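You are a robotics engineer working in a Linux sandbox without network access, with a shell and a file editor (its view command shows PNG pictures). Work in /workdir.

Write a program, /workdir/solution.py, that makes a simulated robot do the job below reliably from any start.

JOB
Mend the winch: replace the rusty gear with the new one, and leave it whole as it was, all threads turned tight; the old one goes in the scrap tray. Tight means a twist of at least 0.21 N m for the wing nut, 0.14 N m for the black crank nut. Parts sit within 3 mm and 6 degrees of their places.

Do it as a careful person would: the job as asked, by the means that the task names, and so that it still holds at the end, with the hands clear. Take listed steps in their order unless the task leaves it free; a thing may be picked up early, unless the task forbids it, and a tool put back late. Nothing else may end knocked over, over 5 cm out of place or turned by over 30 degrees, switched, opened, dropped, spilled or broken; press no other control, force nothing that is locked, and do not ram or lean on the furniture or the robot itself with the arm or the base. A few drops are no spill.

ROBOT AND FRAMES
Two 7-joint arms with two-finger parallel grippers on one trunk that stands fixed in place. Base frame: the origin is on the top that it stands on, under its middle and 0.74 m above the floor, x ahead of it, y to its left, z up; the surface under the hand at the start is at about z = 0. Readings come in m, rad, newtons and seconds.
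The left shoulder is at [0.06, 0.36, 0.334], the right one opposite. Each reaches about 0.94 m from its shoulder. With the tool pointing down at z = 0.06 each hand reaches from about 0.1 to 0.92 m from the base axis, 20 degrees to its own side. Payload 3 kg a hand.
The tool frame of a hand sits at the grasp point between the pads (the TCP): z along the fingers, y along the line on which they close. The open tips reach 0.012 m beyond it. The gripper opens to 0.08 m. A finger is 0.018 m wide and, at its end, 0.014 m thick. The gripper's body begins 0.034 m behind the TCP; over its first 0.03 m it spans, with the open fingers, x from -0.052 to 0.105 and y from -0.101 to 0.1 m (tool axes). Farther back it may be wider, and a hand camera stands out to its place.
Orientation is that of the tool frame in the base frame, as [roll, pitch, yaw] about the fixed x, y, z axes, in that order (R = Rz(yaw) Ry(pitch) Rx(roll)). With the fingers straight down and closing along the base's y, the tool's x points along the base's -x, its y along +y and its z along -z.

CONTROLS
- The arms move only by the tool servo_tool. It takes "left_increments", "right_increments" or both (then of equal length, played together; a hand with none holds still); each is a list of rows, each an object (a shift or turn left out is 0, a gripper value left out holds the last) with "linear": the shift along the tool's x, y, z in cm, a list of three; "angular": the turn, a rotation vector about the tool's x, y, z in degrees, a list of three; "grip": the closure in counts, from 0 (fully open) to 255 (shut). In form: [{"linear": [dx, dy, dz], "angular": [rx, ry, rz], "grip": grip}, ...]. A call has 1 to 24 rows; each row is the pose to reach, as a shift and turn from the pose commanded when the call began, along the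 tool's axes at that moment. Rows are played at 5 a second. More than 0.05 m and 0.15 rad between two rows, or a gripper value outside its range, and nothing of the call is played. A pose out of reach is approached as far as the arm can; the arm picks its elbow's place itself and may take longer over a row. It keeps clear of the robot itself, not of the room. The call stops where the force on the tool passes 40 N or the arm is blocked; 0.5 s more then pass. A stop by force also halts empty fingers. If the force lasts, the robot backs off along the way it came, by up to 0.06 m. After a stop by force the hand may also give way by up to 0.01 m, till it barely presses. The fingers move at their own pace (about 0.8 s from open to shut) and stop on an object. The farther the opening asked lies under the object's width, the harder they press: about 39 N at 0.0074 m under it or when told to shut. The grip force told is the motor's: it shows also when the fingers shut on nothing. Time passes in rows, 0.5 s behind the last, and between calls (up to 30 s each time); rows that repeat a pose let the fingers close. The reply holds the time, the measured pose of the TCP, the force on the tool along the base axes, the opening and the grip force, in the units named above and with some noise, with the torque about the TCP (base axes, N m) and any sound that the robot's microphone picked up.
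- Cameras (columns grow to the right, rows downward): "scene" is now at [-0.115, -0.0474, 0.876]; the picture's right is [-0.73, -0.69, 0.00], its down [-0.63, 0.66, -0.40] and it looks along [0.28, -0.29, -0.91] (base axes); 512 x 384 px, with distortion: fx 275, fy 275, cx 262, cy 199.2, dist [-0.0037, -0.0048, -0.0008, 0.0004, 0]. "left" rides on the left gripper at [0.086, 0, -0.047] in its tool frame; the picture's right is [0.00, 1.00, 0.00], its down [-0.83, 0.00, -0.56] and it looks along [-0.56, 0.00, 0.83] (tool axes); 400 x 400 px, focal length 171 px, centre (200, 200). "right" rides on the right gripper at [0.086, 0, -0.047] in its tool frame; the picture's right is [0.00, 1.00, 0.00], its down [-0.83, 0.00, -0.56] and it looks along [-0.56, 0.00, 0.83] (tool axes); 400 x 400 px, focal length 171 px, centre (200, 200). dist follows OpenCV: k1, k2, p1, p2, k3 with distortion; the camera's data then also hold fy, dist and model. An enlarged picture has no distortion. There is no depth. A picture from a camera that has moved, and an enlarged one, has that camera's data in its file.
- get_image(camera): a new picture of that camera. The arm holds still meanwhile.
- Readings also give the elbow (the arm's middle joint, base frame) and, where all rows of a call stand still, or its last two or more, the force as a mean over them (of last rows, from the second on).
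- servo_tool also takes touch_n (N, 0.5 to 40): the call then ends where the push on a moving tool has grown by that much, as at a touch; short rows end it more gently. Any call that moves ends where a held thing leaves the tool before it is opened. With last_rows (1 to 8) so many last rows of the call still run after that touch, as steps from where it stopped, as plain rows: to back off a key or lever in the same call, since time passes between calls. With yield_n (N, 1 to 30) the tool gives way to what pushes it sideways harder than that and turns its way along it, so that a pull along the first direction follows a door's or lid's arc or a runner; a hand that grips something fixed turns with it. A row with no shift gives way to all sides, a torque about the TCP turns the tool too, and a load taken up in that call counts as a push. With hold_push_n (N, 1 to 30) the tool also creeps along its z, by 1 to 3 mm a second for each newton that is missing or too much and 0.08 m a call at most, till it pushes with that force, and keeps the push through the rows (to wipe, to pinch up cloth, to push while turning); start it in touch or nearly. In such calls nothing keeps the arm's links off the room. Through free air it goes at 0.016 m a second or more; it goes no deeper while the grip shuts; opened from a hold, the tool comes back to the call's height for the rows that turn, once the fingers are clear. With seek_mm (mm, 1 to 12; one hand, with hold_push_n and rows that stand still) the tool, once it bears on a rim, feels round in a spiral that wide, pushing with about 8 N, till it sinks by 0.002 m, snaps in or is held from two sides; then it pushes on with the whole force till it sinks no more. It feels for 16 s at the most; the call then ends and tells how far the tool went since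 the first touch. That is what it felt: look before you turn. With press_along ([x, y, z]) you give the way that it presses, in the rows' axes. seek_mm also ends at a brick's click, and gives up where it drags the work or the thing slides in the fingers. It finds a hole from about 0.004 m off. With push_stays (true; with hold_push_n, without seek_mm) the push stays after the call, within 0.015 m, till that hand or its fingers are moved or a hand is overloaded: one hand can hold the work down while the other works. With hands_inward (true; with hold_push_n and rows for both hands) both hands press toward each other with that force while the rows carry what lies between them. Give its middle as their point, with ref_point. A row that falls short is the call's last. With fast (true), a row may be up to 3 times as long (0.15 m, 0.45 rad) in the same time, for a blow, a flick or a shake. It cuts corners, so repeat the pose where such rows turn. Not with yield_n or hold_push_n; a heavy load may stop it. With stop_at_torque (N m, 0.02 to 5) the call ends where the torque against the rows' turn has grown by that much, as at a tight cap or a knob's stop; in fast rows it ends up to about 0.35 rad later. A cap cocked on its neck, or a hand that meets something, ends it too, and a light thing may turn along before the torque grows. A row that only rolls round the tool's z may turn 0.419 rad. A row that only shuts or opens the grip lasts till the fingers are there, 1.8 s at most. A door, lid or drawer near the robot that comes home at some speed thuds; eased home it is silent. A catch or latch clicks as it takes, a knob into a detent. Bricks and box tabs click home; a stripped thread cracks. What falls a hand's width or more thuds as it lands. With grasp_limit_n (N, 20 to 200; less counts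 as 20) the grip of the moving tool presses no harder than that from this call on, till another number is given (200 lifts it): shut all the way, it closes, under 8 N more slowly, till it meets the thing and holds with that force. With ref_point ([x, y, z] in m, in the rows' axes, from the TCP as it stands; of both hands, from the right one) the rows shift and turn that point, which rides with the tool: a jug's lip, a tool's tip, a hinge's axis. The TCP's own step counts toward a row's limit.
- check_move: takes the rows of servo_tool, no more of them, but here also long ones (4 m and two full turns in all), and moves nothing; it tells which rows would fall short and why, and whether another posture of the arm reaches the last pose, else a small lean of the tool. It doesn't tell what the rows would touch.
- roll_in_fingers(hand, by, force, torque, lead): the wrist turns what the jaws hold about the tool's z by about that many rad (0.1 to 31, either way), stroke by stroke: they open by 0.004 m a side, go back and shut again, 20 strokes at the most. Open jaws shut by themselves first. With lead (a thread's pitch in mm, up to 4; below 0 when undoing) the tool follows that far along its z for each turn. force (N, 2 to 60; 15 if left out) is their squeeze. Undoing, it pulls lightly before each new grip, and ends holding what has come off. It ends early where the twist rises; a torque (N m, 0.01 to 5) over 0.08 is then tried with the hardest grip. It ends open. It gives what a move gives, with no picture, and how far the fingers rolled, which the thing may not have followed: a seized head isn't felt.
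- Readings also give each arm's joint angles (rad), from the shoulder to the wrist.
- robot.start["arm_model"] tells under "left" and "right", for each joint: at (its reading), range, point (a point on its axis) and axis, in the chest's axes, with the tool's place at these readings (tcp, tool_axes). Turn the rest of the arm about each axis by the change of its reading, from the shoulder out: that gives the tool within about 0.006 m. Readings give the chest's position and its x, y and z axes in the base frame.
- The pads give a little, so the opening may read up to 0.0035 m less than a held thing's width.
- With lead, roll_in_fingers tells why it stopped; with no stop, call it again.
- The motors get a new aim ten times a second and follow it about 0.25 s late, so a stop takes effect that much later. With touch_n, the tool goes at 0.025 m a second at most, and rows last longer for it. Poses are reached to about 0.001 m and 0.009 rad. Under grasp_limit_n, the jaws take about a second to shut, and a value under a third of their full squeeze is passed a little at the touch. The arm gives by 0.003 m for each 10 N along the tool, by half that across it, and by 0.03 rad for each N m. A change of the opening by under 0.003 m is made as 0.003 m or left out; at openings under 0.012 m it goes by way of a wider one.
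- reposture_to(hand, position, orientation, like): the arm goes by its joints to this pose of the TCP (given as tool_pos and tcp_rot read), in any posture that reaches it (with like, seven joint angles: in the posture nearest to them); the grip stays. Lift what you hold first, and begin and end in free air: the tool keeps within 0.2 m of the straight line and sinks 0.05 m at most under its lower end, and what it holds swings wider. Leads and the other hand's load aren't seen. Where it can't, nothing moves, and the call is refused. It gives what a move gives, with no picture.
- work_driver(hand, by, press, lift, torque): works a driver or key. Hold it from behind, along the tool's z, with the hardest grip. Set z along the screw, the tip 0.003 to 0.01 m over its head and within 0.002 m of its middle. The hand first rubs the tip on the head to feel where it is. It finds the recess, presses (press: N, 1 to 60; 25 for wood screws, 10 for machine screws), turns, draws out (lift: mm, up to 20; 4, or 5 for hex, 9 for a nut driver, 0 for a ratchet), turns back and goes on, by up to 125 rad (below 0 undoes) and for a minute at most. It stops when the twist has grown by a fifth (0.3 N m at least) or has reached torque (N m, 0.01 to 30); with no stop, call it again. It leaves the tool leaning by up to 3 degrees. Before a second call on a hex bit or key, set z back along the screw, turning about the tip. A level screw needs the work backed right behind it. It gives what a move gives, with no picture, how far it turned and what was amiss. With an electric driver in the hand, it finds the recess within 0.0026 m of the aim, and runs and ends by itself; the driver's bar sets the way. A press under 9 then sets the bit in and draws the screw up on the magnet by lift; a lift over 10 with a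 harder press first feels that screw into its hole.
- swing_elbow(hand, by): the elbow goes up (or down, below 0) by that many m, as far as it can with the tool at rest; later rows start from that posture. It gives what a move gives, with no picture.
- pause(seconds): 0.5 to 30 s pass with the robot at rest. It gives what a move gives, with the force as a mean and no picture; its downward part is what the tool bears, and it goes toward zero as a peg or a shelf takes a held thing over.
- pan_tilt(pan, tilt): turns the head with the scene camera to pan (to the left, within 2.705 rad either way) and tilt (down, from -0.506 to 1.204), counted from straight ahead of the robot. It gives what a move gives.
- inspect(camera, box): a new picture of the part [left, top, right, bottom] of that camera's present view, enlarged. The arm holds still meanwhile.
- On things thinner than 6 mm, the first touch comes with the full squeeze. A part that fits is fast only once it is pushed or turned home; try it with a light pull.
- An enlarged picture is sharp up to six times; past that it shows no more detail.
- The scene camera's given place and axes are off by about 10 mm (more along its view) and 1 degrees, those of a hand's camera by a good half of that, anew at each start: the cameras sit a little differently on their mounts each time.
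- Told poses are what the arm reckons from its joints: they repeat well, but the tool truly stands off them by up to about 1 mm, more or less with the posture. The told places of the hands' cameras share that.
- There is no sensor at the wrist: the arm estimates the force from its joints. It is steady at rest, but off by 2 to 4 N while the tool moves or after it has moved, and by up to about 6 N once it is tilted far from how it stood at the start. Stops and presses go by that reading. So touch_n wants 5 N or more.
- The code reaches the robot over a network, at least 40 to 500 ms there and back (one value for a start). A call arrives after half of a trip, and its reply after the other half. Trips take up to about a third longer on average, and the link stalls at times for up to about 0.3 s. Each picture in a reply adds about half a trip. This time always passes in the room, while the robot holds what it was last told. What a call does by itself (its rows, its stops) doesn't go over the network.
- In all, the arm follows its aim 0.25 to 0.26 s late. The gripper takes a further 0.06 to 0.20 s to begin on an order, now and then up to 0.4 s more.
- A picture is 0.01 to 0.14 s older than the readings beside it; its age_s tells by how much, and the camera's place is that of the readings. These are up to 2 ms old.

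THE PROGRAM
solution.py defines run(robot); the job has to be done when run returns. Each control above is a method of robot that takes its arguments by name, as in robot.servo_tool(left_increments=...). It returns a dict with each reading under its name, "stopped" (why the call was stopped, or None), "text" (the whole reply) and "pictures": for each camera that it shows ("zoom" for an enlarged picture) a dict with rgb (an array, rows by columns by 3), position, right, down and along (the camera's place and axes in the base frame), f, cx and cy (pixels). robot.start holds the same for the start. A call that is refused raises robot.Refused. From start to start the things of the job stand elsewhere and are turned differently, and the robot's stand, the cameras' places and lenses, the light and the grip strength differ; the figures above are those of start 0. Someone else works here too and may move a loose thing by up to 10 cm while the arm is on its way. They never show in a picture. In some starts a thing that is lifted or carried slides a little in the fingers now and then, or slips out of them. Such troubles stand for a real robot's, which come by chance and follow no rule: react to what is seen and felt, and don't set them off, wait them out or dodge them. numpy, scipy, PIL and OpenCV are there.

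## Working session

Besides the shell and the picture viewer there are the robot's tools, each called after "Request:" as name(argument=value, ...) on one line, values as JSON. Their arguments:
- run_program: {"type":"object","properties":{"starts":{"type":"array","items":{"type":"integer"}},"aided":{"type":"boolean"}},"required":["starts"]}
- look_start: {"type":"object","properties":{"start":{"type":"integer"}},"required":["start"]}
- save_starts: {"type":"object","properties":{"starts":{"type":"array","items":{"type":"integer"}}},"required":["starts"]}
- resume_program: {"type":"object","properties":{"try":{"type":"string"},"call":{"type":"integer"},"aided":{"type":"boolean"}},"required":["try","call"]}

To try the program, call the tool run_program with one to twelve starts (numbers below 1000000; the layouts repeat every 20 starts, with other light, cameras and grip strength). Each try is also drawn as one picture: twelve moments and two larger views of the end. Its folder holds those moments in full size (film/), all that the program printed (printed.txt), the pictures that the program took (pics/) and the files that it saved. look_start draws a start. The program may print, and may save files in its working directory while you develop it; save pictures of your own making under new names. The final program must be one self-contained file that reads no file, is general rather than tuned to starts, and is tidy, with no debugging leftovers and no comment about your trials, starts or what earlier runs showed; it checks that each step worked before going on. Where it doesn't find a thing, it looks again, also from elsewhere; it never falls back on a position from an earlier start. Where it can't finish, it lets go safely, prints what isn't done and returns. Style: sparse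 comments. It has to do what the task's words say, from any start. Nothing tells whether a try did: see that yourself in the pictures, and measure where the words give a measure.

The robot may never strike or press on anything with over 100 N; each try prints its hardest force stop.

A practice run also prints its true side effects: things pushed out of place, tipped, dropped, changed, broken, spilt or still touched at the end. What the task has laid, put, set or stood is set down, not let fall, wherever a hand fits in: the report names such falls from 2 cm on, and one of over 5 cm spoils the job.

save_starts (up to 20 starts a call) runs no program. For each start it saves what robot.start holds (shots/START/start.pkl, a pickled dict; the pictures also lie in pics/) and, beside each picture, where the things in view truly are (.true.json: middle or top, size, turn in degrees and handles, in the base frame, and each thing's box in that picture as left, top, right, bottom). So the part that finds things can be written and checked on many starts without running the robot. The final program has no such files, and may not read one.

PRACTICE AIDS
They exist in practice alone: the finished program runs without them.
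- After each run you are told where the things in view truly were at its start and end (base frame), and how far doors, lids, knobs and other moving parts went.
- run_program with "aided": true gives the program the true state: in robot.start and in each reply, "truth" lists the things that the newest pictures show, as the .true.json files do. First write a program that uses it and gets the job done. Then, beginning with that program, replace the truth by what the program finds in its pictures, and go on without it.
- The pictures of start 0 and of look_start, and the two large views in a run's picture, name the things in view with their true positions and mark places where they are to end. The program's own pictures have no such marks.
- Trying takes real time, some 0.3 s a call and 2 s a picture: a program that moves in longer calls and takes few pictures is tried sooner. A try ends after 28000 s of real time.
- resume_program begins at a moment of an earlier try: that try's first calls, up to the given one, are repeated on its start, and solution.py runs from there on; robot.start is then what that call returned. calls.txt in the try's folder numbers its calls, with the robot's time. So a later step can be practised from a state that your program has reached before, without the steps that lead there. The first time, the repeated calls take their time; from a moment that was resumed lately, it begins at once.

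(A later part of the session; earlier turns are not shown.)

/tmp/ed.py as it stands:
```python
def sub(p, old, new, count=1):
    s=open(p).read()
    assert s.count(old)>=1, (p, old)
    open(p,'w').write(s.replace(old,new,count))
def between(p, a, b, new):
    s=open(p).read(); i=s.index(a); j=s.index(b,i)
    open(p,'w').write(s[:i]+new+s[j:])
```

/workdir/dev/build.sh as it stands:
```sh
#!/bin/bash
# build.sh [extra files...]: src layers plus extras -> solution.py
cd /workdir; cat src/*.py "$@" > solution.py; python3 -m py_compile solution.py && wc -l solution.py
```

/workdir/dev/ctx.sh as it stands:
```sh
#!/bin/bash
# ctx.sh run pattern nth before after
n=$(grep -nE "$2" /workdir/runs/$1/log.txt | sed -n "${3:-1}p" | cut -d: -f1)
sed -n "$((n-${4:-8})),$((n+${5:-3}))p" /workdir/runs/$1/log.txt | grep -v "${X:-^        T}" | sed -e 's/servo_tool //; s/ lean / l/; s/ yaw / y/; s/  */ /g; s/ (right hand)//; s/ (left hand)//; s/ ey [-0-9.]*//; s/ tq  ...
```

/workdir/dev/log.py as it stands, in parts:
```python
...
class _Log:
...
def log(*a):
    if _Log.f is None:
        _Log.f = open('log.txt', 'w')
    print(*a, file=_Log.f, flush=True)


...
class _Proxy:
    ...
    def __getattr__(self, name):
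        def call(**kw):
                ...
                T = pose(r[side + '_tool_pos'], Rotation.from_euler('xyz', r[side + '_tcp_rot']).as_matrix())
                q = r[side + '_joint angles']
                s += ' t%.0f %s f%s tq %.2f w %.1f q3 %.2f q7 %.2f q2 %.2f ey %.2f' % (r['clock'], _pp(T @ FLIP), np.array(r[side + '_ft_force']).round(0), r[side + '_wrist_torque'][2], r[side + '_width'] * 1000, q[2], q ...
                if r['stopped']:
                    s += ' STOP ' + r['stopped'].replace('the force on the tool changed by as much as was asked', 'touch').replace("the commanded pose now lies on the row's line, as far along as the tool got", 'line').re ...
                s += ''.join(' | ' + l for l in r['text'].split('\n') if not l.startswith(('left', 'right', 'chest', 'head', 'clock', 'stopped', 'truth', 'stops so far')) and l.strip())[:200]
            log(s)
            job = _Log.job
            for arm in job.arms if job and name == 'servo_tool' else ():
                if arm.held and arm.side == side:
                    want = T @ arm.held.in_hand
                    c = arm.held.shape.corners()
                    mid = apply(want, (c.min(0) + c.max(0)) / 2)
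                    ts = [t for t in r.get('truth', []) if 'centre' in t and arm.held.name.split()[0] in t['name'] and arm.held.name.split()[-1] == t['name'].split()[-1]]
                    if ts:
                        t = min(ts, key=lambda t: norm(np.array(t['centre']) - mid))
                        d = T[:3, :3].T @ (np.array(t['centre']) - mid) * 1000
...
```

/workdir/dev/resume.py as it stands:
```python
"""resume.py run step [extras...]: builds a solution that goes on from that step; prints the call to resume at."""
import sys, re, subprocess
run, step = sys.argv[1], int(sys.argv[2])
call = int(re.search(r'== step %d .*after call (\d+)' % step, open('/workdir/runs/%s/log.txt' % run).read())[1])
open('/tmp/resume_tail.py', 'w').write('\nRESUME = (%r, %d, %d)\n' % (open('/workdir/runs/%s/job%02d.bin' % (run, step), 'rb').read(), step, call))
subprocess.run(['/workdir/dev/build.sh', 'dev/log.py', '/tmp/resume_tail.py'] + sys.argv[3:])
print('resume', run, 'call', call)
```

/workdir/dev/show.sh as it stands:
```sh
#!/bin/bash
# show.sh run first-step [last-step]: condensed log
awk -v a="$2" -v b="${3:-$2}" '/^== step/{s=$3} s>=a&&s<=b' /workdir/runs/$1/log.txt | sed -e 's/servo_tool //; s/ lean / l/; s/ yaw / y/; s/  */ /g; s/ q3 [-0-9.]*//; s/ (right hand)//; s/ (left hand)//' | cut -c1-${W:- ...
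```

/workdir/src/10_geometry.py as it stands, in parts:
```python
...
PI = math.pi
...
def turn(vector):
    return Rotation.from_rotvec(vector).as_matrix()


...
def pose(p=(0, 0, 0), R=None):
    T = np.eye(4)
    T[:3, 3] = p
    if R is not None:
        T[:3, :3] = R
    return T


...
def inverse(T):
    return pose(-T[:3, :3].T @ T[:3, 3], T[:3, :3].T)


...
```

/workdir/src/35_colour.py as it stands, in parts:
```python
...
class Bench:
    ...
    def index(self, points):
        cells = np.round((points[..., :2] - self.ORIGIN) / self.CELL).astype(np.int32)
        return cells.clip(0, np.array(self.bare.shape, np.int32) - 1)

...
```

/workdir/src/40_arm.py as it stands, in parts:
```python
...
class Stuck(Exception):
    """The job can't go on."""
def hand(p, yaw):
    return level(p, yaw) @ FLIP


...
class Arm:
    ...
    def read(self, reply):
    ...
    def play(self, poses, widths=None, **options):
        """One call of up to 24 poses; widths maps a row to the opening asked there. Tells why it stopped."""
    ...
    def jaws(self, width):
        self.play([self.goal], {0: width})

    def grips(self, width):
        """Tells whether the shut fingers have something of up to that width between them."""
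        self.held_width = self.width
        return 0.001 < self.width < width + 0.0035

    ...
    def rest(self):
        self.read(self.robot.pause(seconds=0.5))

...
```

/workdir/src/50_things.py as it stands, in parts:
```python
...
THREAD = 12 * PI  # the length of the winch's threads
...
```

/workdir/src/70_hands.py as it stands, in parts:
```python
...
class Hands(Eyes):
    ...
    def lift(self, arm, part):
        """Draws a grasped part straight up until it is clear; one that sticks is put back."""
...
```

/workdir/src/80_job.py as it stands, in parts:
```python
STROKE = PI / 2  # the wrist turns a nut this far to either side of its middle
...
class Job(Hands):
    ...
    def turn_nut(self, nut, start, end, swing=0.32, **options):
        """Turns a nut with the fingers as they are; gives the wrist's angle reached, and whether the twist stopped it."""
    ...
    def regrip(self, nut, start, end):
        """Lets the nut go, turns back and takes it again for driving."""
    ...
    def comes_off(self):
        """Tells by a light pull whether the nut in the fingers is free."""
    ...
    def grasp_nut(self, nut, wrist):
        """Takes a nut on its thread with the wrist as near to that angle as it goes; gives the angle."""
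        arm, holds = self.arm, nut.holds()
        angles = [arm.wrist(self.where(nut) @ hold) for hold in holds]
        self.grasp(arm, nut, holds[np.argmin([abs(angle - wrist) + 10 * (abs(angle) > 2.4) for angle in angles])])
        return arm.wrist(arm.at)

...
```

```bash
cd /workdir && X=NOTHING W=150 dev/ctx.sh 063_start243 FAULT 1 7 4 | grep -v match; X=NOTHING W=150 dev/ctx.sh 063_start245 FAULT 1 5 26 | grep -v 'match\|inspect\|>'; W=150 dev/show.sh 063_start243 6 | awk '/winch is not where/{n++} n>=1' | grep -E 'w (1\.|2\.|[3-9]\.)[0-9] |T wing' | head -24
```

```text
 #184 right=2 t441 [380.8 128.8 93.2] y-168.1 l0.1 f[-1. 0. 0.] w 2.2 q3 0.32 q2 0.50
 > lift right wing nut
 #185 right=4 touch=12 t443 [381.0 128.5 111.6] y-168.1 l0.1 f[-1. 1. 1.] w 2.2 q3 0.33 q2 0.46
 > park wing nut 
 > choose wing nut 
 plan ('right', '[0.0 0.0 24.0] y0.0 l0.0', '[410.0 20.0 0.0] yaw 60.0 lean 0.0')
 > set_down right 
FAULT wing nut at [382.9 122.4 84.0] y-175.7 l0.0
 #186 right=3 t444 [386.2 110.8 108.5] y169.7 l0.0 f[-0. 1. -1.] w 8.4 q3 0.27 q2 0.43
 #187 right=1 t446 [385.9 110.9 108.0] y169.9 l0.1 f[-0. 0. -1.] w 0.0 q3 0.27 q2 0.43
 SLID? wing nut [ -8. -17. 20.4] tilt 0 vs 0.1
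!! Trying again: the wing nut slipped out of the fingers
 #161 right=1 t362 [331.8 120.3 88.2] y15.3 l0.2 f[ 2. -5. 2.] w 2.5 q3 -0.01 q2 0.42
 #162 right=10 t365 [330.5 120.0 88.5] y-164.5 l0.2 f[ 1. -3. -0.] w 2.5 q3 0.58 q2 0.50
 #163 right=2 t366 [330.5 120.1 91.4] y-164.7 l0.2 f[ 1. -2. -2.] w 2.5 q3 0.58 q2 0.50
 #164 right=2 t366 [330.6 120.3 94.0] y-164.7 l0.2 f[ 1. -2. -2.] w 2.5 q3 0.58 q2 0.49
FAULT wing nut at [331.0 120.4 74.0] y-164.4 l0.0
 #165 right=3 touch=12 t368 [331.3 120.1 107.4] y-164.7 l0.2 f[ 1. -3. -2.] w 8.6 q3 0.61 q2 0.46
 #166 right=1 t369 [331.2 120.1 107.3] y-164.2 l0.2 f[ 2. -3. -2.] w 0.0 q3 0.61 q2 0.46
 SLID? wing nut [-0.1 -0. 19.7] tilt 0 vs 0.2
!! Trying again: the wing nut slipped out of the fingers
 #167 right=1 t370 [331.2 120.1 107.3] y-164.2 l0.2 f[ 2. -3. -2.] w 6.1 q3 0.61 q2 0.46
 #168 swing_elbow hand=right by=0.2 t371 [330.8 120.4 107.2] y-164.2 l0.2 f[ 2. -3. -1.] w 6.1 q3 0.44 q2 0.41
 T wing nut [0.343, 0.271, 0.067] y-94.0 t0 z0.058 & [0.331, 0.12, 0.073] y15.0 t0 z0.064
 #169 right=2 t372 [330.3 119.6 154.7] y-164.2 l0.2 f[ 4. -1. -2.] w 6.1 q3 0.50 q2 0.31
 #170 right=1 t373 [331.5 120.8 155.5] y-164.7 l0.4 f[ 4. -1. -2.] w 6.1 q3 0.49 q2 0.31
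 #171 right=13 t376 [330.5 120.5 200.7] y105.2 l0.3 f[ 1. -2. 1.] w 6.1 q3 0.31 q2 0.19
 #174 right=13 t381 [331.9 120.3 135.4] y14.6 l0.2 f[-0. -0. 1.] w 16.9 q3 0.04 q2 0.31
 #177 right=1 t384 [332.1 121.5 135.3] y14.9 l0.2 f[ 0. -1. 1.] w 16.9 q3 0.04 q2 0.31
 #224 right=1 t530 [378.3 129.2 88.4] y-9.9 l0.5 f[-1. 0. 1.] tq 0.08 w 2.2 q7 1.03 q2 0.50 ey -0.16
 T wing nut [0.292, 0.256, 0.067] y-55.0 t0 z0.058 & [0.379, 0.131, 0.074] y-21.0 t0 z0.064
 #252 right=1 t601 [379.6 130.9 87.7] y-21.3 l0.3 f[-1. -0. 0.] tq 0.06 w 2.2 q7 1.15 q2 0.52 ey -0.15
 #253 right=12 t604 [378.8 131.0 88.0] y-169.7 l0.1 f[-4. -3. 3.] tq -0.91 w 9.0 q7 -2.11 q2 0.52 ey -0.20
 T wing nut [0.486, 0.023, 0.067] y135.0 t0 z0.058 & [0.379, 0.131, 0.074] y169.0 t0 z0.064
 #277 right=1 t663 [379.9 130.9 88.3] y-11.0 l0.3 f[-1. 2. 0.] tq 0.00 w 2.2 q7 1.05 q2 0.50 ey -0.16
 T wing nut [0.291, 0.253, 0.067] y-53.0 t0 z0.058 & [0.382, 0.131, 0.073] y-20.0 t0 z0.064
 T wing nut [0.291, 0.253, 0.067] y-53.0 t0 z0.058 & [0.382, 0.131, 0.074] y-19.0 t0 z0.064
 #304 right=1 t732 [382.0 131.0 88.4] y-19.2 l0.2 f[-3. -1. -1.] tq 0.06 w 2.2 q7 1.09 q2 0.54 ey -0.14
 T wing nut [0.466, 0.004, 0.067] y123.0 t0 z0.058 & [0.383, 0.13, 0.074] y158.0 t0 z0.064
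 #328 right=1 t795 [382.7 130.0 87.7] y-22.3 l0.2 f[1. 4. 1.] tq 0.00 w 2.2 q7 1.18 q2 0.52 ey -0.15
 T wing nut [0.456, 0.254, 0.067] y-122.0 t0 z0.058 & [0.376, 0.124, 0.074] y-87.0 t0 z0.064
 #330 right=1 t800 [386.0 130.5 88.9] y177.9 l0.2 f[-1. 4. -0.] tq -0.05 w 5.6 q7 -1.92 q2 0.52 ey -0.20
 #331 right=3 t802 [385.6 129.3 155.3] y177.9 l0.4 f[-1. 1. 0.] tq -0.16 w 5.9 q7 -1.97 q2 0.39 ey -0.23
 #332 right=1 t803 [386.6 129.7 155.0] y177.9 l0.2 f[-1. 2. -0.] tq -0.10 w 5.9 q7 -1.97 q2 0.39 ey -0.23
 T wing nut [0.454, 0.251, 0.067] y-121.0 t0 z0.058 & [0.376, 0.121, 0.074] y-87.0 t0 z0.064
```

```bash
cd /workdir && cat > /tmp/x_p2.py <<'EOF'


def run(robot):
    Job.__init__ = _resumed_init
    job = Job(_Proxy(robot))
    _Log.every = True
    arm = job.arm
    arm.rest(); arm.goal = arm.at
    start = arm.goal
    def twist(a, **o):
        g = arm.goal
        return arm.play([pose(g[:3, 3], turn(t * Z) @ g[:3, :3]) for t in np.linspace(0, a, 11)[1:]], **o)
    log('A: pull')
    log('off', job.comes_off())
    arm.rest()
    arm.play([start] * 2)
    log('B: ccw')
    twist(0.8, stop_at_torque=0.4)
    arm.rest()
    log('off', job.comes_off())
    arm.play([pose(start[:3, 3], arm.goal[:3, :3])] * 2)
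    log('C: cw')
    twist(-1.2, stop_at_torque=0.4)
    arm.rest()
    log('off', job.comes_off())
    log('D: ccw')
    twist(2.0, stop_at_torque=0.4)
    arm.rest()
    log('off', job.comes_off())
EOF
python3 dev/resume.py 063_start243 6 /tmp/x_p2.py
```

```text
2093 solution.py
resume 063_start243 call 133
```

Request:
resume_program(try="063_start243", call=199, aided=true)

```text
start 243: the program ran to its end; ended at 499 s after 18 calls; force stops 0; side effects: winch wing is still touched; picture: runs/064_start243/film.png
truly, at the start (base frame, m): winch frame middle [0.294, 0.166, 0.055], turned -24.0 degrees; new gear middle [0.313, 0.014, 0.044], turned 132.0 degrees; winch cover plate middle [0.294, 0.166, 0.06], turned -24.0 degrees; winch crank middle [0.335, 0.187, 0.106], turned -24.0 degrees; wing nut middle [0.224, 0.196, 0.067], turned -24.0 degrees; wing nut middle [0.364, 0.136, 0.067], turned -24.0 degrees; black crank nut middle [0.321, 0.154, 0.108], turned -24.0 degrees; winch scrap top [0.23, -0.154, 0.004], turned -162.0 degrees; leaflet middle [0.599, 0.17, 0.133], turned -84.0 degrees; oil can middle [0.63, 0.58, 0.093], turned -75.0 degrees
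truly, at the end (base frame, m): winch frame middle [0.311, 0.158, 0.055], turned -23.0 degrees; new gear middle [0.313, 0.014, 0.044], turned 132.0 degrees; winch cover plate middle [0.311, 0.158, 0.06], turned -23.0 degrees; winch crank middle [0.445, -0.06, 0.024], turned -90.0 degrees; wing nut middle [0.241, 0.187, 0.067], turned -23.0 degrees; wing nut middle [0.381, 0.129, 0.078], turned 102.0 degrees; black crank nut middle [0.349, 0.321, 0.008], turned -55.0 degrees; rusty gear middle [0.338, 0.146, 0.056], turned -22.0 degrees; winch scrap top [0.23, -0.154, 0.004], turned -162.0 degrees; leaflet middle [0.599, 0.17, 0.133], turned -84.0 degrees; scrap tray middle [0.23, -0.154, 0.018], turned -162.0 degrees; oil can middle [0.63, 0.58, 0.093], turned -75.0 degrees
```

```bash
cd /workdir && r=$(ls runs | tail -1); grep -E '^[A-D]:|^off|#|T wing' runs/$r/log.txt | sed -E 's/servo_tool //; s/ q3.*ey [-0-9.]*//; s/\[0.241, 0.187, 0.067\] y-23.0 t0 z0.058//' | cut -c1-170
```

```text
  #134 pause secon=0.5 t470 [381.8 128.3 88.2] yaw 10.0 lean 0.0 f[-0. -1. -0.] tq 0.02 w 2.2
        T wing nut  & [0.381, 0.129, 0.073] y10.0 t0 z0.064
A: pull
  #135 right=2 t471 [381.6 128.8 91.0] yaw 10.1 lean 0.0 f[-0. -0. -0.] tq -0.11 w 2.2
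        T wing nut  & [0.381, 0.129, 0.076] y10.0 t0 z0.067
  #136 right=2 t473 [381.9 128.5 92.8] yaw 10.1 lean 0.0 f[-1. -0. -0.] tq -0.19 w 2.2
        T wing nut  & [0.381, 0.129, 0.078] y10.0 t0 z0.069
off True
  #137 pause secon=0.5 t474 [381.9 128.6 92.8] yaw 10.1 lean 0.1 f[-1. -0. -0.] tq -0.19 w 2.2
  #138 right=2 t476 [381.8 128.8 88.2] yaw 10.1 lean 0.1 f[-2. -0.  1.] tq 0.03 w 2.2
        T wing nut  & [0.381, 0.129, 0.073] y10.0 t0 z0.064
B: ccw
  #139 right=10 stop_=0.4 t479 [381.5 129.0 88.3] yaw 55.9 lean 0.2 f[-2.  2.  0.] tq -0.12 w 2.2
        T wing nut  & [0.381, 0.129, 0.074] y56.0 t0 z0.064
  #140 pause secon=0.5 t480 [381.5 129.0 88.3] yaw 55.9 lean 0.2 f[-2.  2. -0.] tq -0.13 w 2.2
  #141 right=2 t482 [381.6 128.9 90.6] yaw 55.9 lean 0.2 f[-2.  2. -0.] tq -0.09 w 2.2
        T wing nut  & [0.381, 0.129, 0.076] y56.0 t0 z0.066
  #142 right=2 t483 [381.4 128.6 92.9] yaw 55.9 lean 0.2 f[-1.  1.  0.] tq -0.13 w 2.2
        T wing nut  & [0.381, 0.129, 0.078] y56.0 t0 z0.069
off True
  #143 right=2 t484 [381.7 129.0 88.1] yaw 55.9 lean 0.2 f[-2.  1.  0.] tq 0.00 w 2.2
        T wing nut  & [0.381, 0.129, 0.074] y56.0 t0 z0.064
C: cw
  #144 right=10 stop_=0.4 t487 [381.9 128.3 88.1] yaw -12.9 lean 0.1 f[-0. -0. -0.] tq -0.10 w 2.2
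        T wing nut  & [0.381, 0.129, 0.073] y-13.0 t0 z0.064
  #145 pause secon=0.5 t489 [381.9 128.3 88.1] yaw -12.8 lean 0.1 f[-0.  0. -0.] tq -0.10 w 2.2
  #146 right=2 t490 [381.9 128.3 88.2] yaw -12.8 lean 0.1 f[ 2.  3. -8.] tq -0.10 w 2.2
  #147 right=1 t491 [381.9 128.3 88.1] yaw -12.8 lean 0.1 f[-0. -0. -1.] tq -0.10 w 2.2
off False
D: ccw
  #148 right=10 stop_=0.4 t494 [381.1 129.0 88.5] yaw 101.7 lean 0.2 f[-1.  1. -1.] tq -0.09 w 2.2
        T wing nut  & [0.381, 0.129, 0.074] y102.0 t0 z0.064
  #149 pause secon=0.5 t496 [381.1 129.0 88.5] yaw 101.6 lean 0.2 f[-1.  1. -1.] tq -0.09 w 2.2
  #150 right=2 t498 [381.0 128.9 91.2] yaw 101.6 lean 0.2 f[-2.  1. -1.] tq -0.06 w 2.2
        T wing nut  & [0.381, 0.129, 0.077] y102.0 t0 z0.067
  #151 right=2 t499 [381.1 129.0 93.3] yaw 101.6 lean 0.2 f[-2.  1. -2.] tq -0.18 w 2.2
        T wing nut  & [0.381, 0.129, 0.078] y102.0 t0 z0.069
off True
```

```bash
cd /workdir && python3 - <<'EOF'
s=open('/tmp/x_p2.py').read()
i=s.index("    log('A: pull')")
s=s[:i]+'''    log('B: ccw')
    for k in range(3):
        if twist(0.8, stop_at_torque=0.4):
            break
    arm.rest()
    log('off', job.comes_off())
    arm.rest()
    log('C: cw')
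    twist(-0.6, stop_at_torque=0.4)
    arm.rest()
    log('off', job.comes_off())
'''
open('/tmp/x_p2.py','w').write(s)
EOF
python3 dev/resume.py 063_start243 6 /tmp/x_p2.py; grep -E '^(183|184|185|186|199|200) ' runs/063_start243/calls.txt | cut -c1-150; sed -n 1,3p runs/063_start243/calls.txt | cut -c1-150
```

```text
2087 solution.py
resume 063_start243 call 133
183 439.6 s servo_tool
184 441.0 s servo_tool
185 442.8 s servo_tool
186 444.5 s servo_tool
199 468.6 s servo_tool
200 471.5 s servo_tool
1 1.1 s servo_tool
2 2.4 s servo_tool
3 4.4 s servo_tool
```

Request:
resume_program(try="063_start243", call=199, aided=true)

```text
start 243: the program ran to its end; ended at 485 s after 10 calls; force stops 0; side effects: winch wing is still touched; picture: runs/065_start243/film.png
truly, at the start (base frame, m): winch frame middle [0.294, 0.166, 0.055], turned -24.0 degrees; new gear middle [0.313, 0.014, 0.044], turned 132.0 degrees; winch cover plate middle [0.294, 0.166, 0.06], turned -24.0 degrees; winch crank middle [0.335, 0.187, 0.106], turned -24.0 degrees; wing nut middle [0.224, 0.196, 0.067], turned -24.0 degrees; wing nut middle [0.364, 0.136, 0.067], turned -24.0 degrees; black crank nut middle [0.321, 0.154, 0.108], turned -24.0 degrees; winch scrap top [0.23, -0.154, 0.004], turned -162.0 degrees; leaflet middle [0.599, 0.17, 0.133], turned -84.0 degrees; oil can middle [0.63, 0.58, 0.093], turned -75.0 degrees
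truly, at the end (base frame, m): winch frame middle [0.311, 0.158, 0.055], turned -23.0 degrees; new gear middle [0.313, 0.014, 0.044], turned 132.0 degrees; winch cover plate middle [0.311, 0.158, 0.06], turned -23.0 degrees; winch crank middle [0.445, -0.06, 0.024], turned -90.0 degrees; wing nut middle [0.241, 0.187, 0.067], turned -23.0 degrees; wing nut middle [0.381, 0.129, 0.083], turned -21.0 degrees; black crank nut middle [0.349, 0.321, 0.008], turned -55.0 degrees; rusty gear middle [0.338, 0.146, 0.056], turned -22.0 degrees; winch scrap top [0.23, -0.154, 0.004], turned -162.0 degrees; leaflet middle [0.599, 0.17, 0.133], turned -84.0 degrees; scrap tray middle [0.23, -0.154, 0.018], turned -162.0 degrees; oil can middle [0.63, 0.58, 0.093], turned -75.0 degrees
```

```bash
cd /workdir && r=$(ls runs | tail -1); grep -E '^[A-D]:|^off|#|T wing' runs/$r/log.txt | sed -E 's/servo_tool //; s/ q3.*ey [-0-9.]*//; s/\[0.241, 0.187, 0.067\] y-23.0 t0 z0.058//' | cut -c1-200
```

```text
  #134 pause secon=0.5 t470 [381.8 128.3 88.2] yaw 10.0 lean 0.0 f[-0. -1. -0.] tq 0.02 w 2.2
        T wing nut  & [0.381, 0.129, 0.073] y10.0 t0 z0.064
B: ccw
  #135 right=10 stop_=0.4 t471 [381.8 128.3 88.2] yaw 12.5 lean 0.1 f[-1. -1.  1.] tq -0.30 w 2.2 STOP row 3 (right hand): the torque grew by the amount asked; the commanded pose is now the measured o
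        T wing nut  & [0.381, 0.129, 0.074] y12.0 t0 z0.064
  #136 pause secon=0.5 t473 [381.8 128.3 88.2] yaw 12.5 lean 0.1 f[-1. -0.  0.] tq -0.30 w 2.2
  #137 right=2 t474 [381.6 128.4 91.5] yaw 13.0 lean 0.0 f[-1. -0. -0.] tq -0.15 w 2.2
        T wing nut  & [0.381, 0.129, 0.077] y13.0 t0 z0.067
  #138 right=2 t476 [381.8 128.4 93.1] yaw 12.9 lean 0.0 f[-1.  0. -1.] tq -0.10 w 2.2
        T wing nut  & [0.381, 0.129, 0.078] y13.0 t0 z0.069
off True
  #139 pause secon=0.5 t477 [381.8 128.5 93.1] yaw 12.9 lean 0.1 f[-1.  0. -1.] tq -0.10 w 2.2
C: cw
  #140 right=10 stop_=0.4 t480 [382.1 128.4 92.8] yaw -21.2 lean 0.2 f[-1.  0. -1.] tq -0.18 w 2.2
        T wing nut  & [0.381, 0.129, 0.078] y-21.0 t0 z0.069
  #141 pause secon=0.5 t482 [382.0 128.4 92.8] yaw -21.1 lean 0.2 f[-1.  1. -1.] tq -0.18 w 2.2
  #142 right=2 t483 [382.0 128.4 95.9] yaw -21.1 lean 0.2 f[-1.  0. -0.] tq -0.17 w 2.2
        T wing nut  & [0.381, 0.129, 0.081] y-21.0 t0 z0.071
  #143 right=2 t484 [382.0 128.5 97.6] yaw -21.1 lean 0.2 f[-1.  0. -0.] tq -0.20 w 2.2
        T wing nut  & [0.381, 0.129, 0.083] y-21.0 t0 z0.073
off True
```

```bash
cd /workdir && python3 - <<'EOF'
import sys; sys.path.insert(0,'/tmp')
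from ed import *
between('src/80_job.py', "        while nut.undone < 2 * THREAD:\n", "        raise Stuck('the %s does not come off'", '''        for _ in range(30):
            if nut.undone > 0.9 * THREAD and arm.grips(nut.width) and self.comes_off():
                nut.in_hand = inverse(hand(nut.grip, 0))
                return self.lift(arm, nut)
            if wrist > STROKE - 0.1 and nut.driving and nut.undone + PI > 0.9 * THREAD:
                arm.jaws(nut.opening + 0.005)
                wrist = self.grasp_nut(nut, -STROKE)
            elif wrist > STROKE - 0.1:
                self.regrip(nut, wrist, wrist - PI)
                wrist -= PI
            wrist = self.turn_nut(nut, wrist, STROKE, stop_at_torque=0.7)[0]
''')
EOF
W=150 dev/show.sh 063_start249 12 | grep -E 'FAULT|!!|second|T wing|plan|guesses' | sed 's/\[0.369, -0.36, 0.01\] y-120.0 t0 z0.0//' | head -50
```

```text
 plan ('right', '[0.0 0.0 24.0] y0.0 l0.0', '[280.4 171.2 58.0] yaw 97.1 lean 0.0')
FAULT wing nut at [288.6 225.4 49.3] y110.4 l0.0
!! Trying again: the wing nut slipped out of the fingers
 > guesses right wing nut 0.1200
 T wing nut [0.265, 0.232, 0.007] y-108.0 t123 z-0.005
 > second_look right wing nut 
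 second 0.73 [273.1 229.3 11.6] y-108.1 l122.7
 > second_look right wing nut 
 second 0.72 [273.1 229.4 11.6] y-108.2 l122.7
 plan None
 plan ('right', '[-1.3 5.4 1.6] y-145.9 l120.7', '[302.9 -125.0 11.6] yaw 131.9 lean 122.7')
 T wing nut [0.265, 0.235, 0.025] y-107.0 t91 z0.016
 T wing nut [0.311, -0.123, 0.036] y133.0 t91 z0.026
 T wing nut [0.312, -0.123, 0.008] y133.0 t91 z-0.002
 T wing nut [0.311, -0.122, 0.007] y132.0 t90 z-0.005
!! Trying again: the wing nut is not where it was
 > guesses right wing nut 0.1200
 > second_look right wing nut 
 second 0.77 [303.9 -128.4 7.1] y113.1 l90.4
 plan ('left', '[-2.8 8.0 11.9] y109.4 l61.8', '[368.0 -82.4 1.8] yaw 113.3 lean 14.3')
 T wing nut [0.371, -0.082, 0.038] y114.0 t15 z0.026
 T wing nut [0.37, -0.082, 0.038] y114.0 t15 z0.025
 T wing nut [0.383, -0.07, 0.012] y40.0 t47 z-0.008
!! Trying again: the wing nut slipped out of the fingers
 > guesses left wing nut 0.1200
 T wing nut [0.384, -0.07, 0.012] y40.0 t47 z-0.008
 > guesses left wing nut 0.1200
 > second_look left wing nut 
 second 0.10 [494.2 -65.2 7.4] y-8.6 l91.0
 > guesses left wing nut 0.1500
 > guesses left wing nut 0.3500
 T wing nut [0.384, -0.07, 0.012] y40.0 t47 z-0.008 & 
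 T wing nut [0.384, -0.07, 0.012] y40.0 t47 z-0.008
 > guesses left wing nut 0.3500
 T wing nut [0.384, -0.07, 0.012] y40.0 t47 z-0.008 & 
 T wing nut [0.384, -0.07, 0.012] y40.0 t47 z-0.008
 T wing nut [0.384, -0.07, 0.012] y40.0 t47 z-0.008 & 
 > second_look left wing nut 
 T wing nut [0.384, -0.07, 0.012] y40.0 t47 z-0.008
 second 0.09 [296.1 141.1 16.4] y142.4 l89.4
 > guesses left wing nut 0.3500
 T wing nut [0.384, -0.07, 0.012] y40.0 t47 z-0.008 & 
 T wing nut [0.384, -0.07, 0.012] y40.0 t47 z-0.008
!! Stopped: the wing nut is lost. Not done: fit the wing nut, fit the wing nut, fit the crank, fit the black nut, put the winch back, clear the hands.
!! steps 12
```

```bash
cd /workdir && W=150 dev/show.sh 063_start252 11 | grep -E 'FAULT|!!|second|T winch (cover|frame)|plan|guesses|touch=8' | head -36
```

```text
 plan ('right', '[-30.0 0.0 15.5] y180.0 l0.0', '[238.1 14.3 54.0] yaw -75.7 lean 0.0')
 #344 right=8 touch=8 t731 [395.8 175.4 15.2] y30.3 l0.3 f[-2. -1. 1.] tq 0.35 w 64.8 q7 0.60 q2 0.76 ey -0.14
 T winch cover plate [0.336, 0.039, 0.139] y-76.0 t0 z0.133
FAULT cover plate at [310.7 32.7 133.0] y-76.0 l0.0
!! Trying again: the cover plate slipped out of the fingers
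 T winch cover plate [0.319, 0.036, 0.006] y-76.0 t0 z0.0
 > guesses right cover plate 0.1200
 > second_look right cover plate 
 second 0.37 [262.7 22.8 10.5] y136.2 l178.4
 > second_look right cover plate 
 second 0.86 [319.0 36.7 0.1] y-75.9 l0.0
 plan None
 plan None
 plan None
 plan ('right', '[-29.5 0.9 17.6] y-120.0 l17.2', '[370.0 160.0 0.0] yaw -150.0 lean 0.0')
 #379 right=8 touch=8 t819 [312.1 65.3 21.8] y163.6 l17.4 f[-2. -1. 3.] tq 0.19 w 35.0 q7 -2.13 q2 0.55 ey -0.21 STOP row 8: touch; line
!! Trying again: the fingers came down on something beside the cover plate
 T winch cover plate [0.319, 0.034, 0.006] y-75.0 t0 z0.0
 plan None
 plan None
 plan None
 plan ('right', '[-29.5 0.9 17.6] y-120.0 l17.2', '[370.0 160.0 0.0] yaw -150.0 lean 0.0')
 #393 right=8 touch=8 t841 [311.9 64.0 21.4] y165.2 l17.1 f[-0. -3. 3.] tq 0.13 w 35.0 q7 -2.33 q2 0.51 ey -0.18 STOP row 8: touch; line
!! Trying again: the fingers came down on something beside the cover plate
 plan None
 plan None
 plan None
 T winch cover plate [0.318, 0.032, 0.006] y-75.0 t0 z0.0
 plan ('right', '[-29.5 0.9 17.6] y-120.0 l17.2', '[370.0 160.0 0.0] yaw -150.0 lean 0.0')
 #406 right=7 touch=8 t862 [310.7 61.8 21.8] y165.4 l17.2 f[-1. -1. 2.] tq 0.14 w 34.9 q7 -2.32 q2 0.51 ey -0.19 STOP row 7: touch; line
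!! Trying again: the fingers came down on something beside the cover plate
 plan None
 plan None
 plan None
 T winch cover plate [0.317, 0.029, 0.006] y-74.0 t0 z0.0
 plan ('right', '[30.1 0.2 16.7] y-120.0 l8.6', '[370.0 160.0 0.0] yaw -150.0 lean 0.0')
```

```bash
cd /workdir && wc -l src/*.py && cat dev/build.sh && cat src/50_things.py
```

```text
  175 src/10_geometry.py
   82 src/20_shapes.py
  248 src/30_vision.py
   78 src/35_colour.py
  261 src/40_arm.py
  197 src/50_things.py
  164 src/60_eyes.py
  268 src/70_hands.py
  377 src/80_job.py
 1850 total
#!/bin/bash
# build.sh [extra files...]: src layers plus extras -> solution.py
cd /workdir; cat src/*.py "$@" > solution.py; python3 -m py_compile solution.py && wc -l solution.py


# How freely a pose may be fitted: three shifts (m) and three turns (rad).
ON_BENCH = 0.005, 0.005, 0.0003, 0.003, 0.003, 0.2
FALLEN = 0.005, 0.005, 0.001, 0.15, 0.15, 0.2
PROPPED = 0.005, 0.005, 0.005, 0.3, 0.3, 0.3
ON_PIN = 0.0005, 0.0005, 0.002, 0.035, 0.035, 0.3
IN_HAND = 0.001, 0.0005, 0.001, 0.005, 0.02, 0.01
SLID = 0.002, 0.0005, 0.004, 0.01, 0.1, 0.02
THREAD = 12 * PI  # the length of the winch's threads
GAP = 0.014  # by how much the fingers open wider than what they take


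class Thing:
    """Something that the job needs: its pieces by colour, the most telling first, and the turn after which it looks the same."""
    SEEN = 0.47  # the least support in a picture, if it is where it is thought to be

    def __init__(self, name, pieces, period):
        self.name, self.pieces, self.period = name, pieces, period
        self.shape = functools.reduce(Shape.add, pieces.values(), Shape(roughness=max(piece.roughness for piece in pieces.values())))
        self.colour, self.mark = next(iter(pieces.items()))
        self.pose, self.lost, self.falls = None, False, ()

    def coloured(self, view, T):
        """The share of it that has the right colour in a picture, if it is at that pose."""
        covers = {colour: view.cover(piece, T) for colour, piece in self.pieces.items()}
        return min(view.colours[colour][cover].sum() / max(cover.sum(), 1) for colour, cover in covers.items())

    def corners(self):
        return apply(self.pose, self.shape.corners())

    def outline(self):
        return np.concatenate([self.shape.corners(), self.shape.edges[::5, 0]])

    def extent(self):
        return norm(np.ptp(self.shape.corners(), axis=0)) / 2

    def turns(self, span, step=0.003):
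        """Turns about z to try within that span, each moving the thing's rim by step."""
        step /= np.linalg.norm(self.shape.corners()[:, :2], axis=1).max()
        return grid(min(span, self.period / 2), step, ([1],))[:, 0]

    def resting(self, R):
        """The pose in which the thing lies on the origin with that orientation, and where its mark is then."""
        corners = self.shape.corners() @ R.T
        T = pose(-np.r_[centre(corners)[:2], corners[:, 2].min()], R)
        return T, centre(apply(T, self.mark.corners()))


class Part(Thing):
    """A thing that the fingers take at grip, with the hand at one of the yaws; falls are the turns that lay it over."""

    def __init__(self, name, pieces, period, seat, grip, yaws, falls=(), waist=0.0, lever=0.01, sag=0.0, deeper=0.0, spares=()):
        super().__init__(name, pieces, period)
        self.seat, self.grip, self.yaws = pose(seat), np.array(grip), np.radians(yaws)
        self.falls, self.waist = falls, waist  # fallen over, it is held at its waist
        self.lever = lever  # how far from its axis it has to fit
        self.sag = pose(R=turn(-sag * X))  # how it hangs on its seat
        self.deeper = deeper  # how much lower a leaning hand has to take it
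        self.spares = spares  # where else it may be taken, only to be moved
        self.in_hand = None

    def fallen(self):
        return self.pose is not None and lean(self.pose) > 0.4

    def toppling(self):
        """The level axis about which the part has fallen over."""
        across = self.pose[:3, 0 if abs(self.pose[2, 2]) > 0.9 or self.period != 2 * PI else 1] * [1, 1, 0]
        return unit(across * (1 if np.cross(Z, self.pose[:3, 2]) @ across >= 0 else -1))

    def level_at(self, point):
        """A level frame in which the fingers take a point of the part."""
        if not self.fallen():
            return pose(point)
        p, axis = apply(self.pose, point), self.toppling()
        p[2] = max(p[2], self.corners()[:, 2].min() + 0.013)
        return inverse(self.pose) @ level(p, math.atan2(-axis[0], axis[1]))

    def holds(self, freedom=0):
        """Poses of the tool on the part that serve to fit it or stand it up; with freedom 1 or 2, ever odder ones, only to move it."""
        points, ways = [self.grip - bool(freedom) * self.deeper * Z], [(yaw, 0) for yaw in self.yaws]
        if self.fallen():
            points, ways = [self.waist * Z], [(0, 0.78), (PI, -0.5)]
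        if freedom == 1:
            ways = itertools.product(self.yaws if len(self.yaws) > 2 and not self.fallen() else np.arange(4) * PI / 2, (0, 0.33, -0.33, 0.6, -0.55))
        if freedom == 2:
            points, ways = points + list(np.array(self.spares)), itertools.product(np.arange(24) * PI / 12, np.arange(-0.9, 1.1, 0.15))
        holds = [self.level_at(point) @ leaning(yaw, tilt, freedom > 0) for point, (yaw, tilt) in itertools.product(points, ways)]
        return [hold @ pose(self.fallen() * np.mean(self.sides(hold)) * Y) for hold in holds
                if apply(inverse(hold), self.shape.corners())[:, 2].min() > -0.03 and 0 < self.span(hold) < 0.06]

    def stances(self, freedom=0):
        """How it may be set down: upright, or, if it has fallen over, as nearly so as the hand gets it."""
        if not self.fallen():
            return [np.eye(4)]
        angles = [0] if freedom else np.minimum(lean(self.pose) - np.array([0, 0.25, 0.5]), [1.6, 1.35, 1.1])
        return [self.resting(turn(-angle * self.toppling()) @ self.pose[:3, :3])[0] for angle in angles]

    def sides(self, hold):
        """Where along their way the pads meet the part."""
        ticks = np.arange(-0.05, 0.05, 0.0004)
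        points = apply(hold, grid(0.009, 0.003, (X, Z))[:, None] + 0.002 * Z + ticks[:, None] * Y)
        inside = sum((points @ planes[:, :3].T + planes[:, 3] < 0).all(2).any(0) for planes, _ in self.shape.solids)
        return ticks[inside > 0][[0, -1]] if inside.any() else np.zeros(2)

    def span(self, hold):
        return np.ptp(self.sides(hold))


class Nut(Part):
    """A threaded part. Open fingers drive wings after some play, and rise by hop to turn back over them."""

    def __init__(self, *part, pitch, tight, play=0.0, hop=0.0, **more):
        super().__init__(*part, **more)
        self.pitch, self.tight, self.play, self.hop = pitch, tight, play, hop
        self.width = self.span(hand(self.grip, 0))
        self.opening = self.width + 0.011
        self.driving = self.opening if play else 0.0
        self.undone = 0.0  # rad from its tight place

    def height(self, turned=0.0):
        return np.clip(self.undone + turned, 0, THREAD) * self.pitch / (2 * PI)


def gear(name, colour):
    return Part(name, {colour: gear_shape()}, PI / 3, (SPINDLE, 0, 0.012), (0, 0, 0.085), range(30, 360, 60), [1.6 * X], 0.062,
                spares=[(0, 0, 0.078)])


def wing_nut(x):
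    falls = [turn_vector(UPRIGHT[:3, :3] @ turn(roll * Z)) for roll in (-0.35, 0, 0.35)] + [2.1 * X, PI * X]
    return Nut('wing nut', {'steel': wing_shape()}, PI, (x, 0, 0.058), (0, 0, 0.024), (0, 180), falls, 0.012,
               pitch=0.001, tight=0.21, play=0.5, hop=0.01, deeper=0.0095)


def black_nut():
    return Nut('black nut', {'black': knob_shape()}, 0, (SPINDLE, 0, 0.1), (0, 0, 0.0155), range(0, 360, 30), [1.57 * X, PI * X], 0.01,
               pitch=0.00125, tight=0.14)


def crank():
    return Part('crank', {'black': handle_shape(), 'steel': crank_shape()}, 2 * PI, (SPINDLE, 0, 0.0835), (0, 0, 0.0185), (0, 180),
                np.outer([-1.57, -1.0, -0.5, 0.5, 1.0, 1.57], Y), 0.02, sag=0.052, spares=[(0, 0.045, 0.008), (0, 0.075, 0.034)])


def cover_plate():
    return Part('cover plate', {'blue': plate_shape()}, 2 * PI, (0, 0, 0.054), (-0.03, 0, 0.0155), (0, 180),
                [0.25 * Y, -0.25 * Y, PI * X, (PI - 0.25) * Y, (0.25 - PI) * Y], lever=STUD, spares=[(0.03, 0, 0.0155)])


class Winch(Part):
    """The frame with the parts that are on it. Whole, it is held by the cover plate, leaning away from the crank."""
    SEEN = 0.41
    AXLE = -0.09 * X  # led by its other end, it turns about this point

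    def __init__(self, parts):
        super().__init__('winch', {'blue': frame_shape()}, 2 * PI, (0, 0, 0), (0, 0, 0), ())
        self.frame, self.fitted = self.shape, {}
        for part in parts:
            self.take(part, part.seat)

    def take(self, part, seat):
        self.fitted[part], part.pose, part.lost = seat, None, False
        self.rebuild()

    def give_up(self, part):
        part.pose = self.pose @ self.fitted.pop(part)
        self.rebuild()

    def rebuild(self):
        self.shape = Shape().add(self.frame)
        for part, seat in self.fitted.items():
            self.shape.add(part.shape, seat @ part.sag)

    def covers(self, point):
        return (abs(apply(inverse(self.pose), point)[:2]) < [0.095, 0.05]).all()

    def holds(self, freedom=0):
        return [pose([x, 0, z], turn(tilt * Y)) @ hand(0 * Z, yaw)
                for x, z, tilt, yaw in ((-0.04, 0.068, -0.2, 0), (-0.04, 0.068, -0.35, PI), (0.083, 0.059, 0.5, PI), (0.083, 0.059, 0.6, 0))]

    def bends(self, places, hold):
        """The turns before and after the straight way to each place. Held at its end, it only runs lengthwise."""
        steps = inverse(self.pose) @ places
        shifts = steps[:, :3, :3] @ self.AXLE + steps[:, :3, 3] - self.AXLE
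        first = wrap(np.arctan2(shifts[:, 1], shifts[:, 0]), PI) * (np.linalg.norm(shifts, axis=1) > 0.01) * (hold[0, 3] > 0)
        return first, np.arctan2(steps[:, 1, 0], steps[:, 0, 0]) - first

    def effort(self, places, hold):
        return abs(np.array(self.bends(places, hold))).sum(0) * (0.1 if hold[0, 3] > 0 else 1)

    def sweep(self, place, hold):
        (first,), (second,) = self.bends(place[None], hold)
        a, b = apply(self.pose, self.AXLE), apply(place, self.AXLE)
        ticks = np.linspace(0, 3, 25)
        shares, angles = np.interp(ticks, range(4), [0, 0, 1, 1]), np.interp(ticks, range(4), [0, first, first, first + second])
        return np.array([level(a + share * (b - a), heading(self.pose) + angle) @ pose(-self.AXLE) for share, angle in zip(shares, angles)])
```

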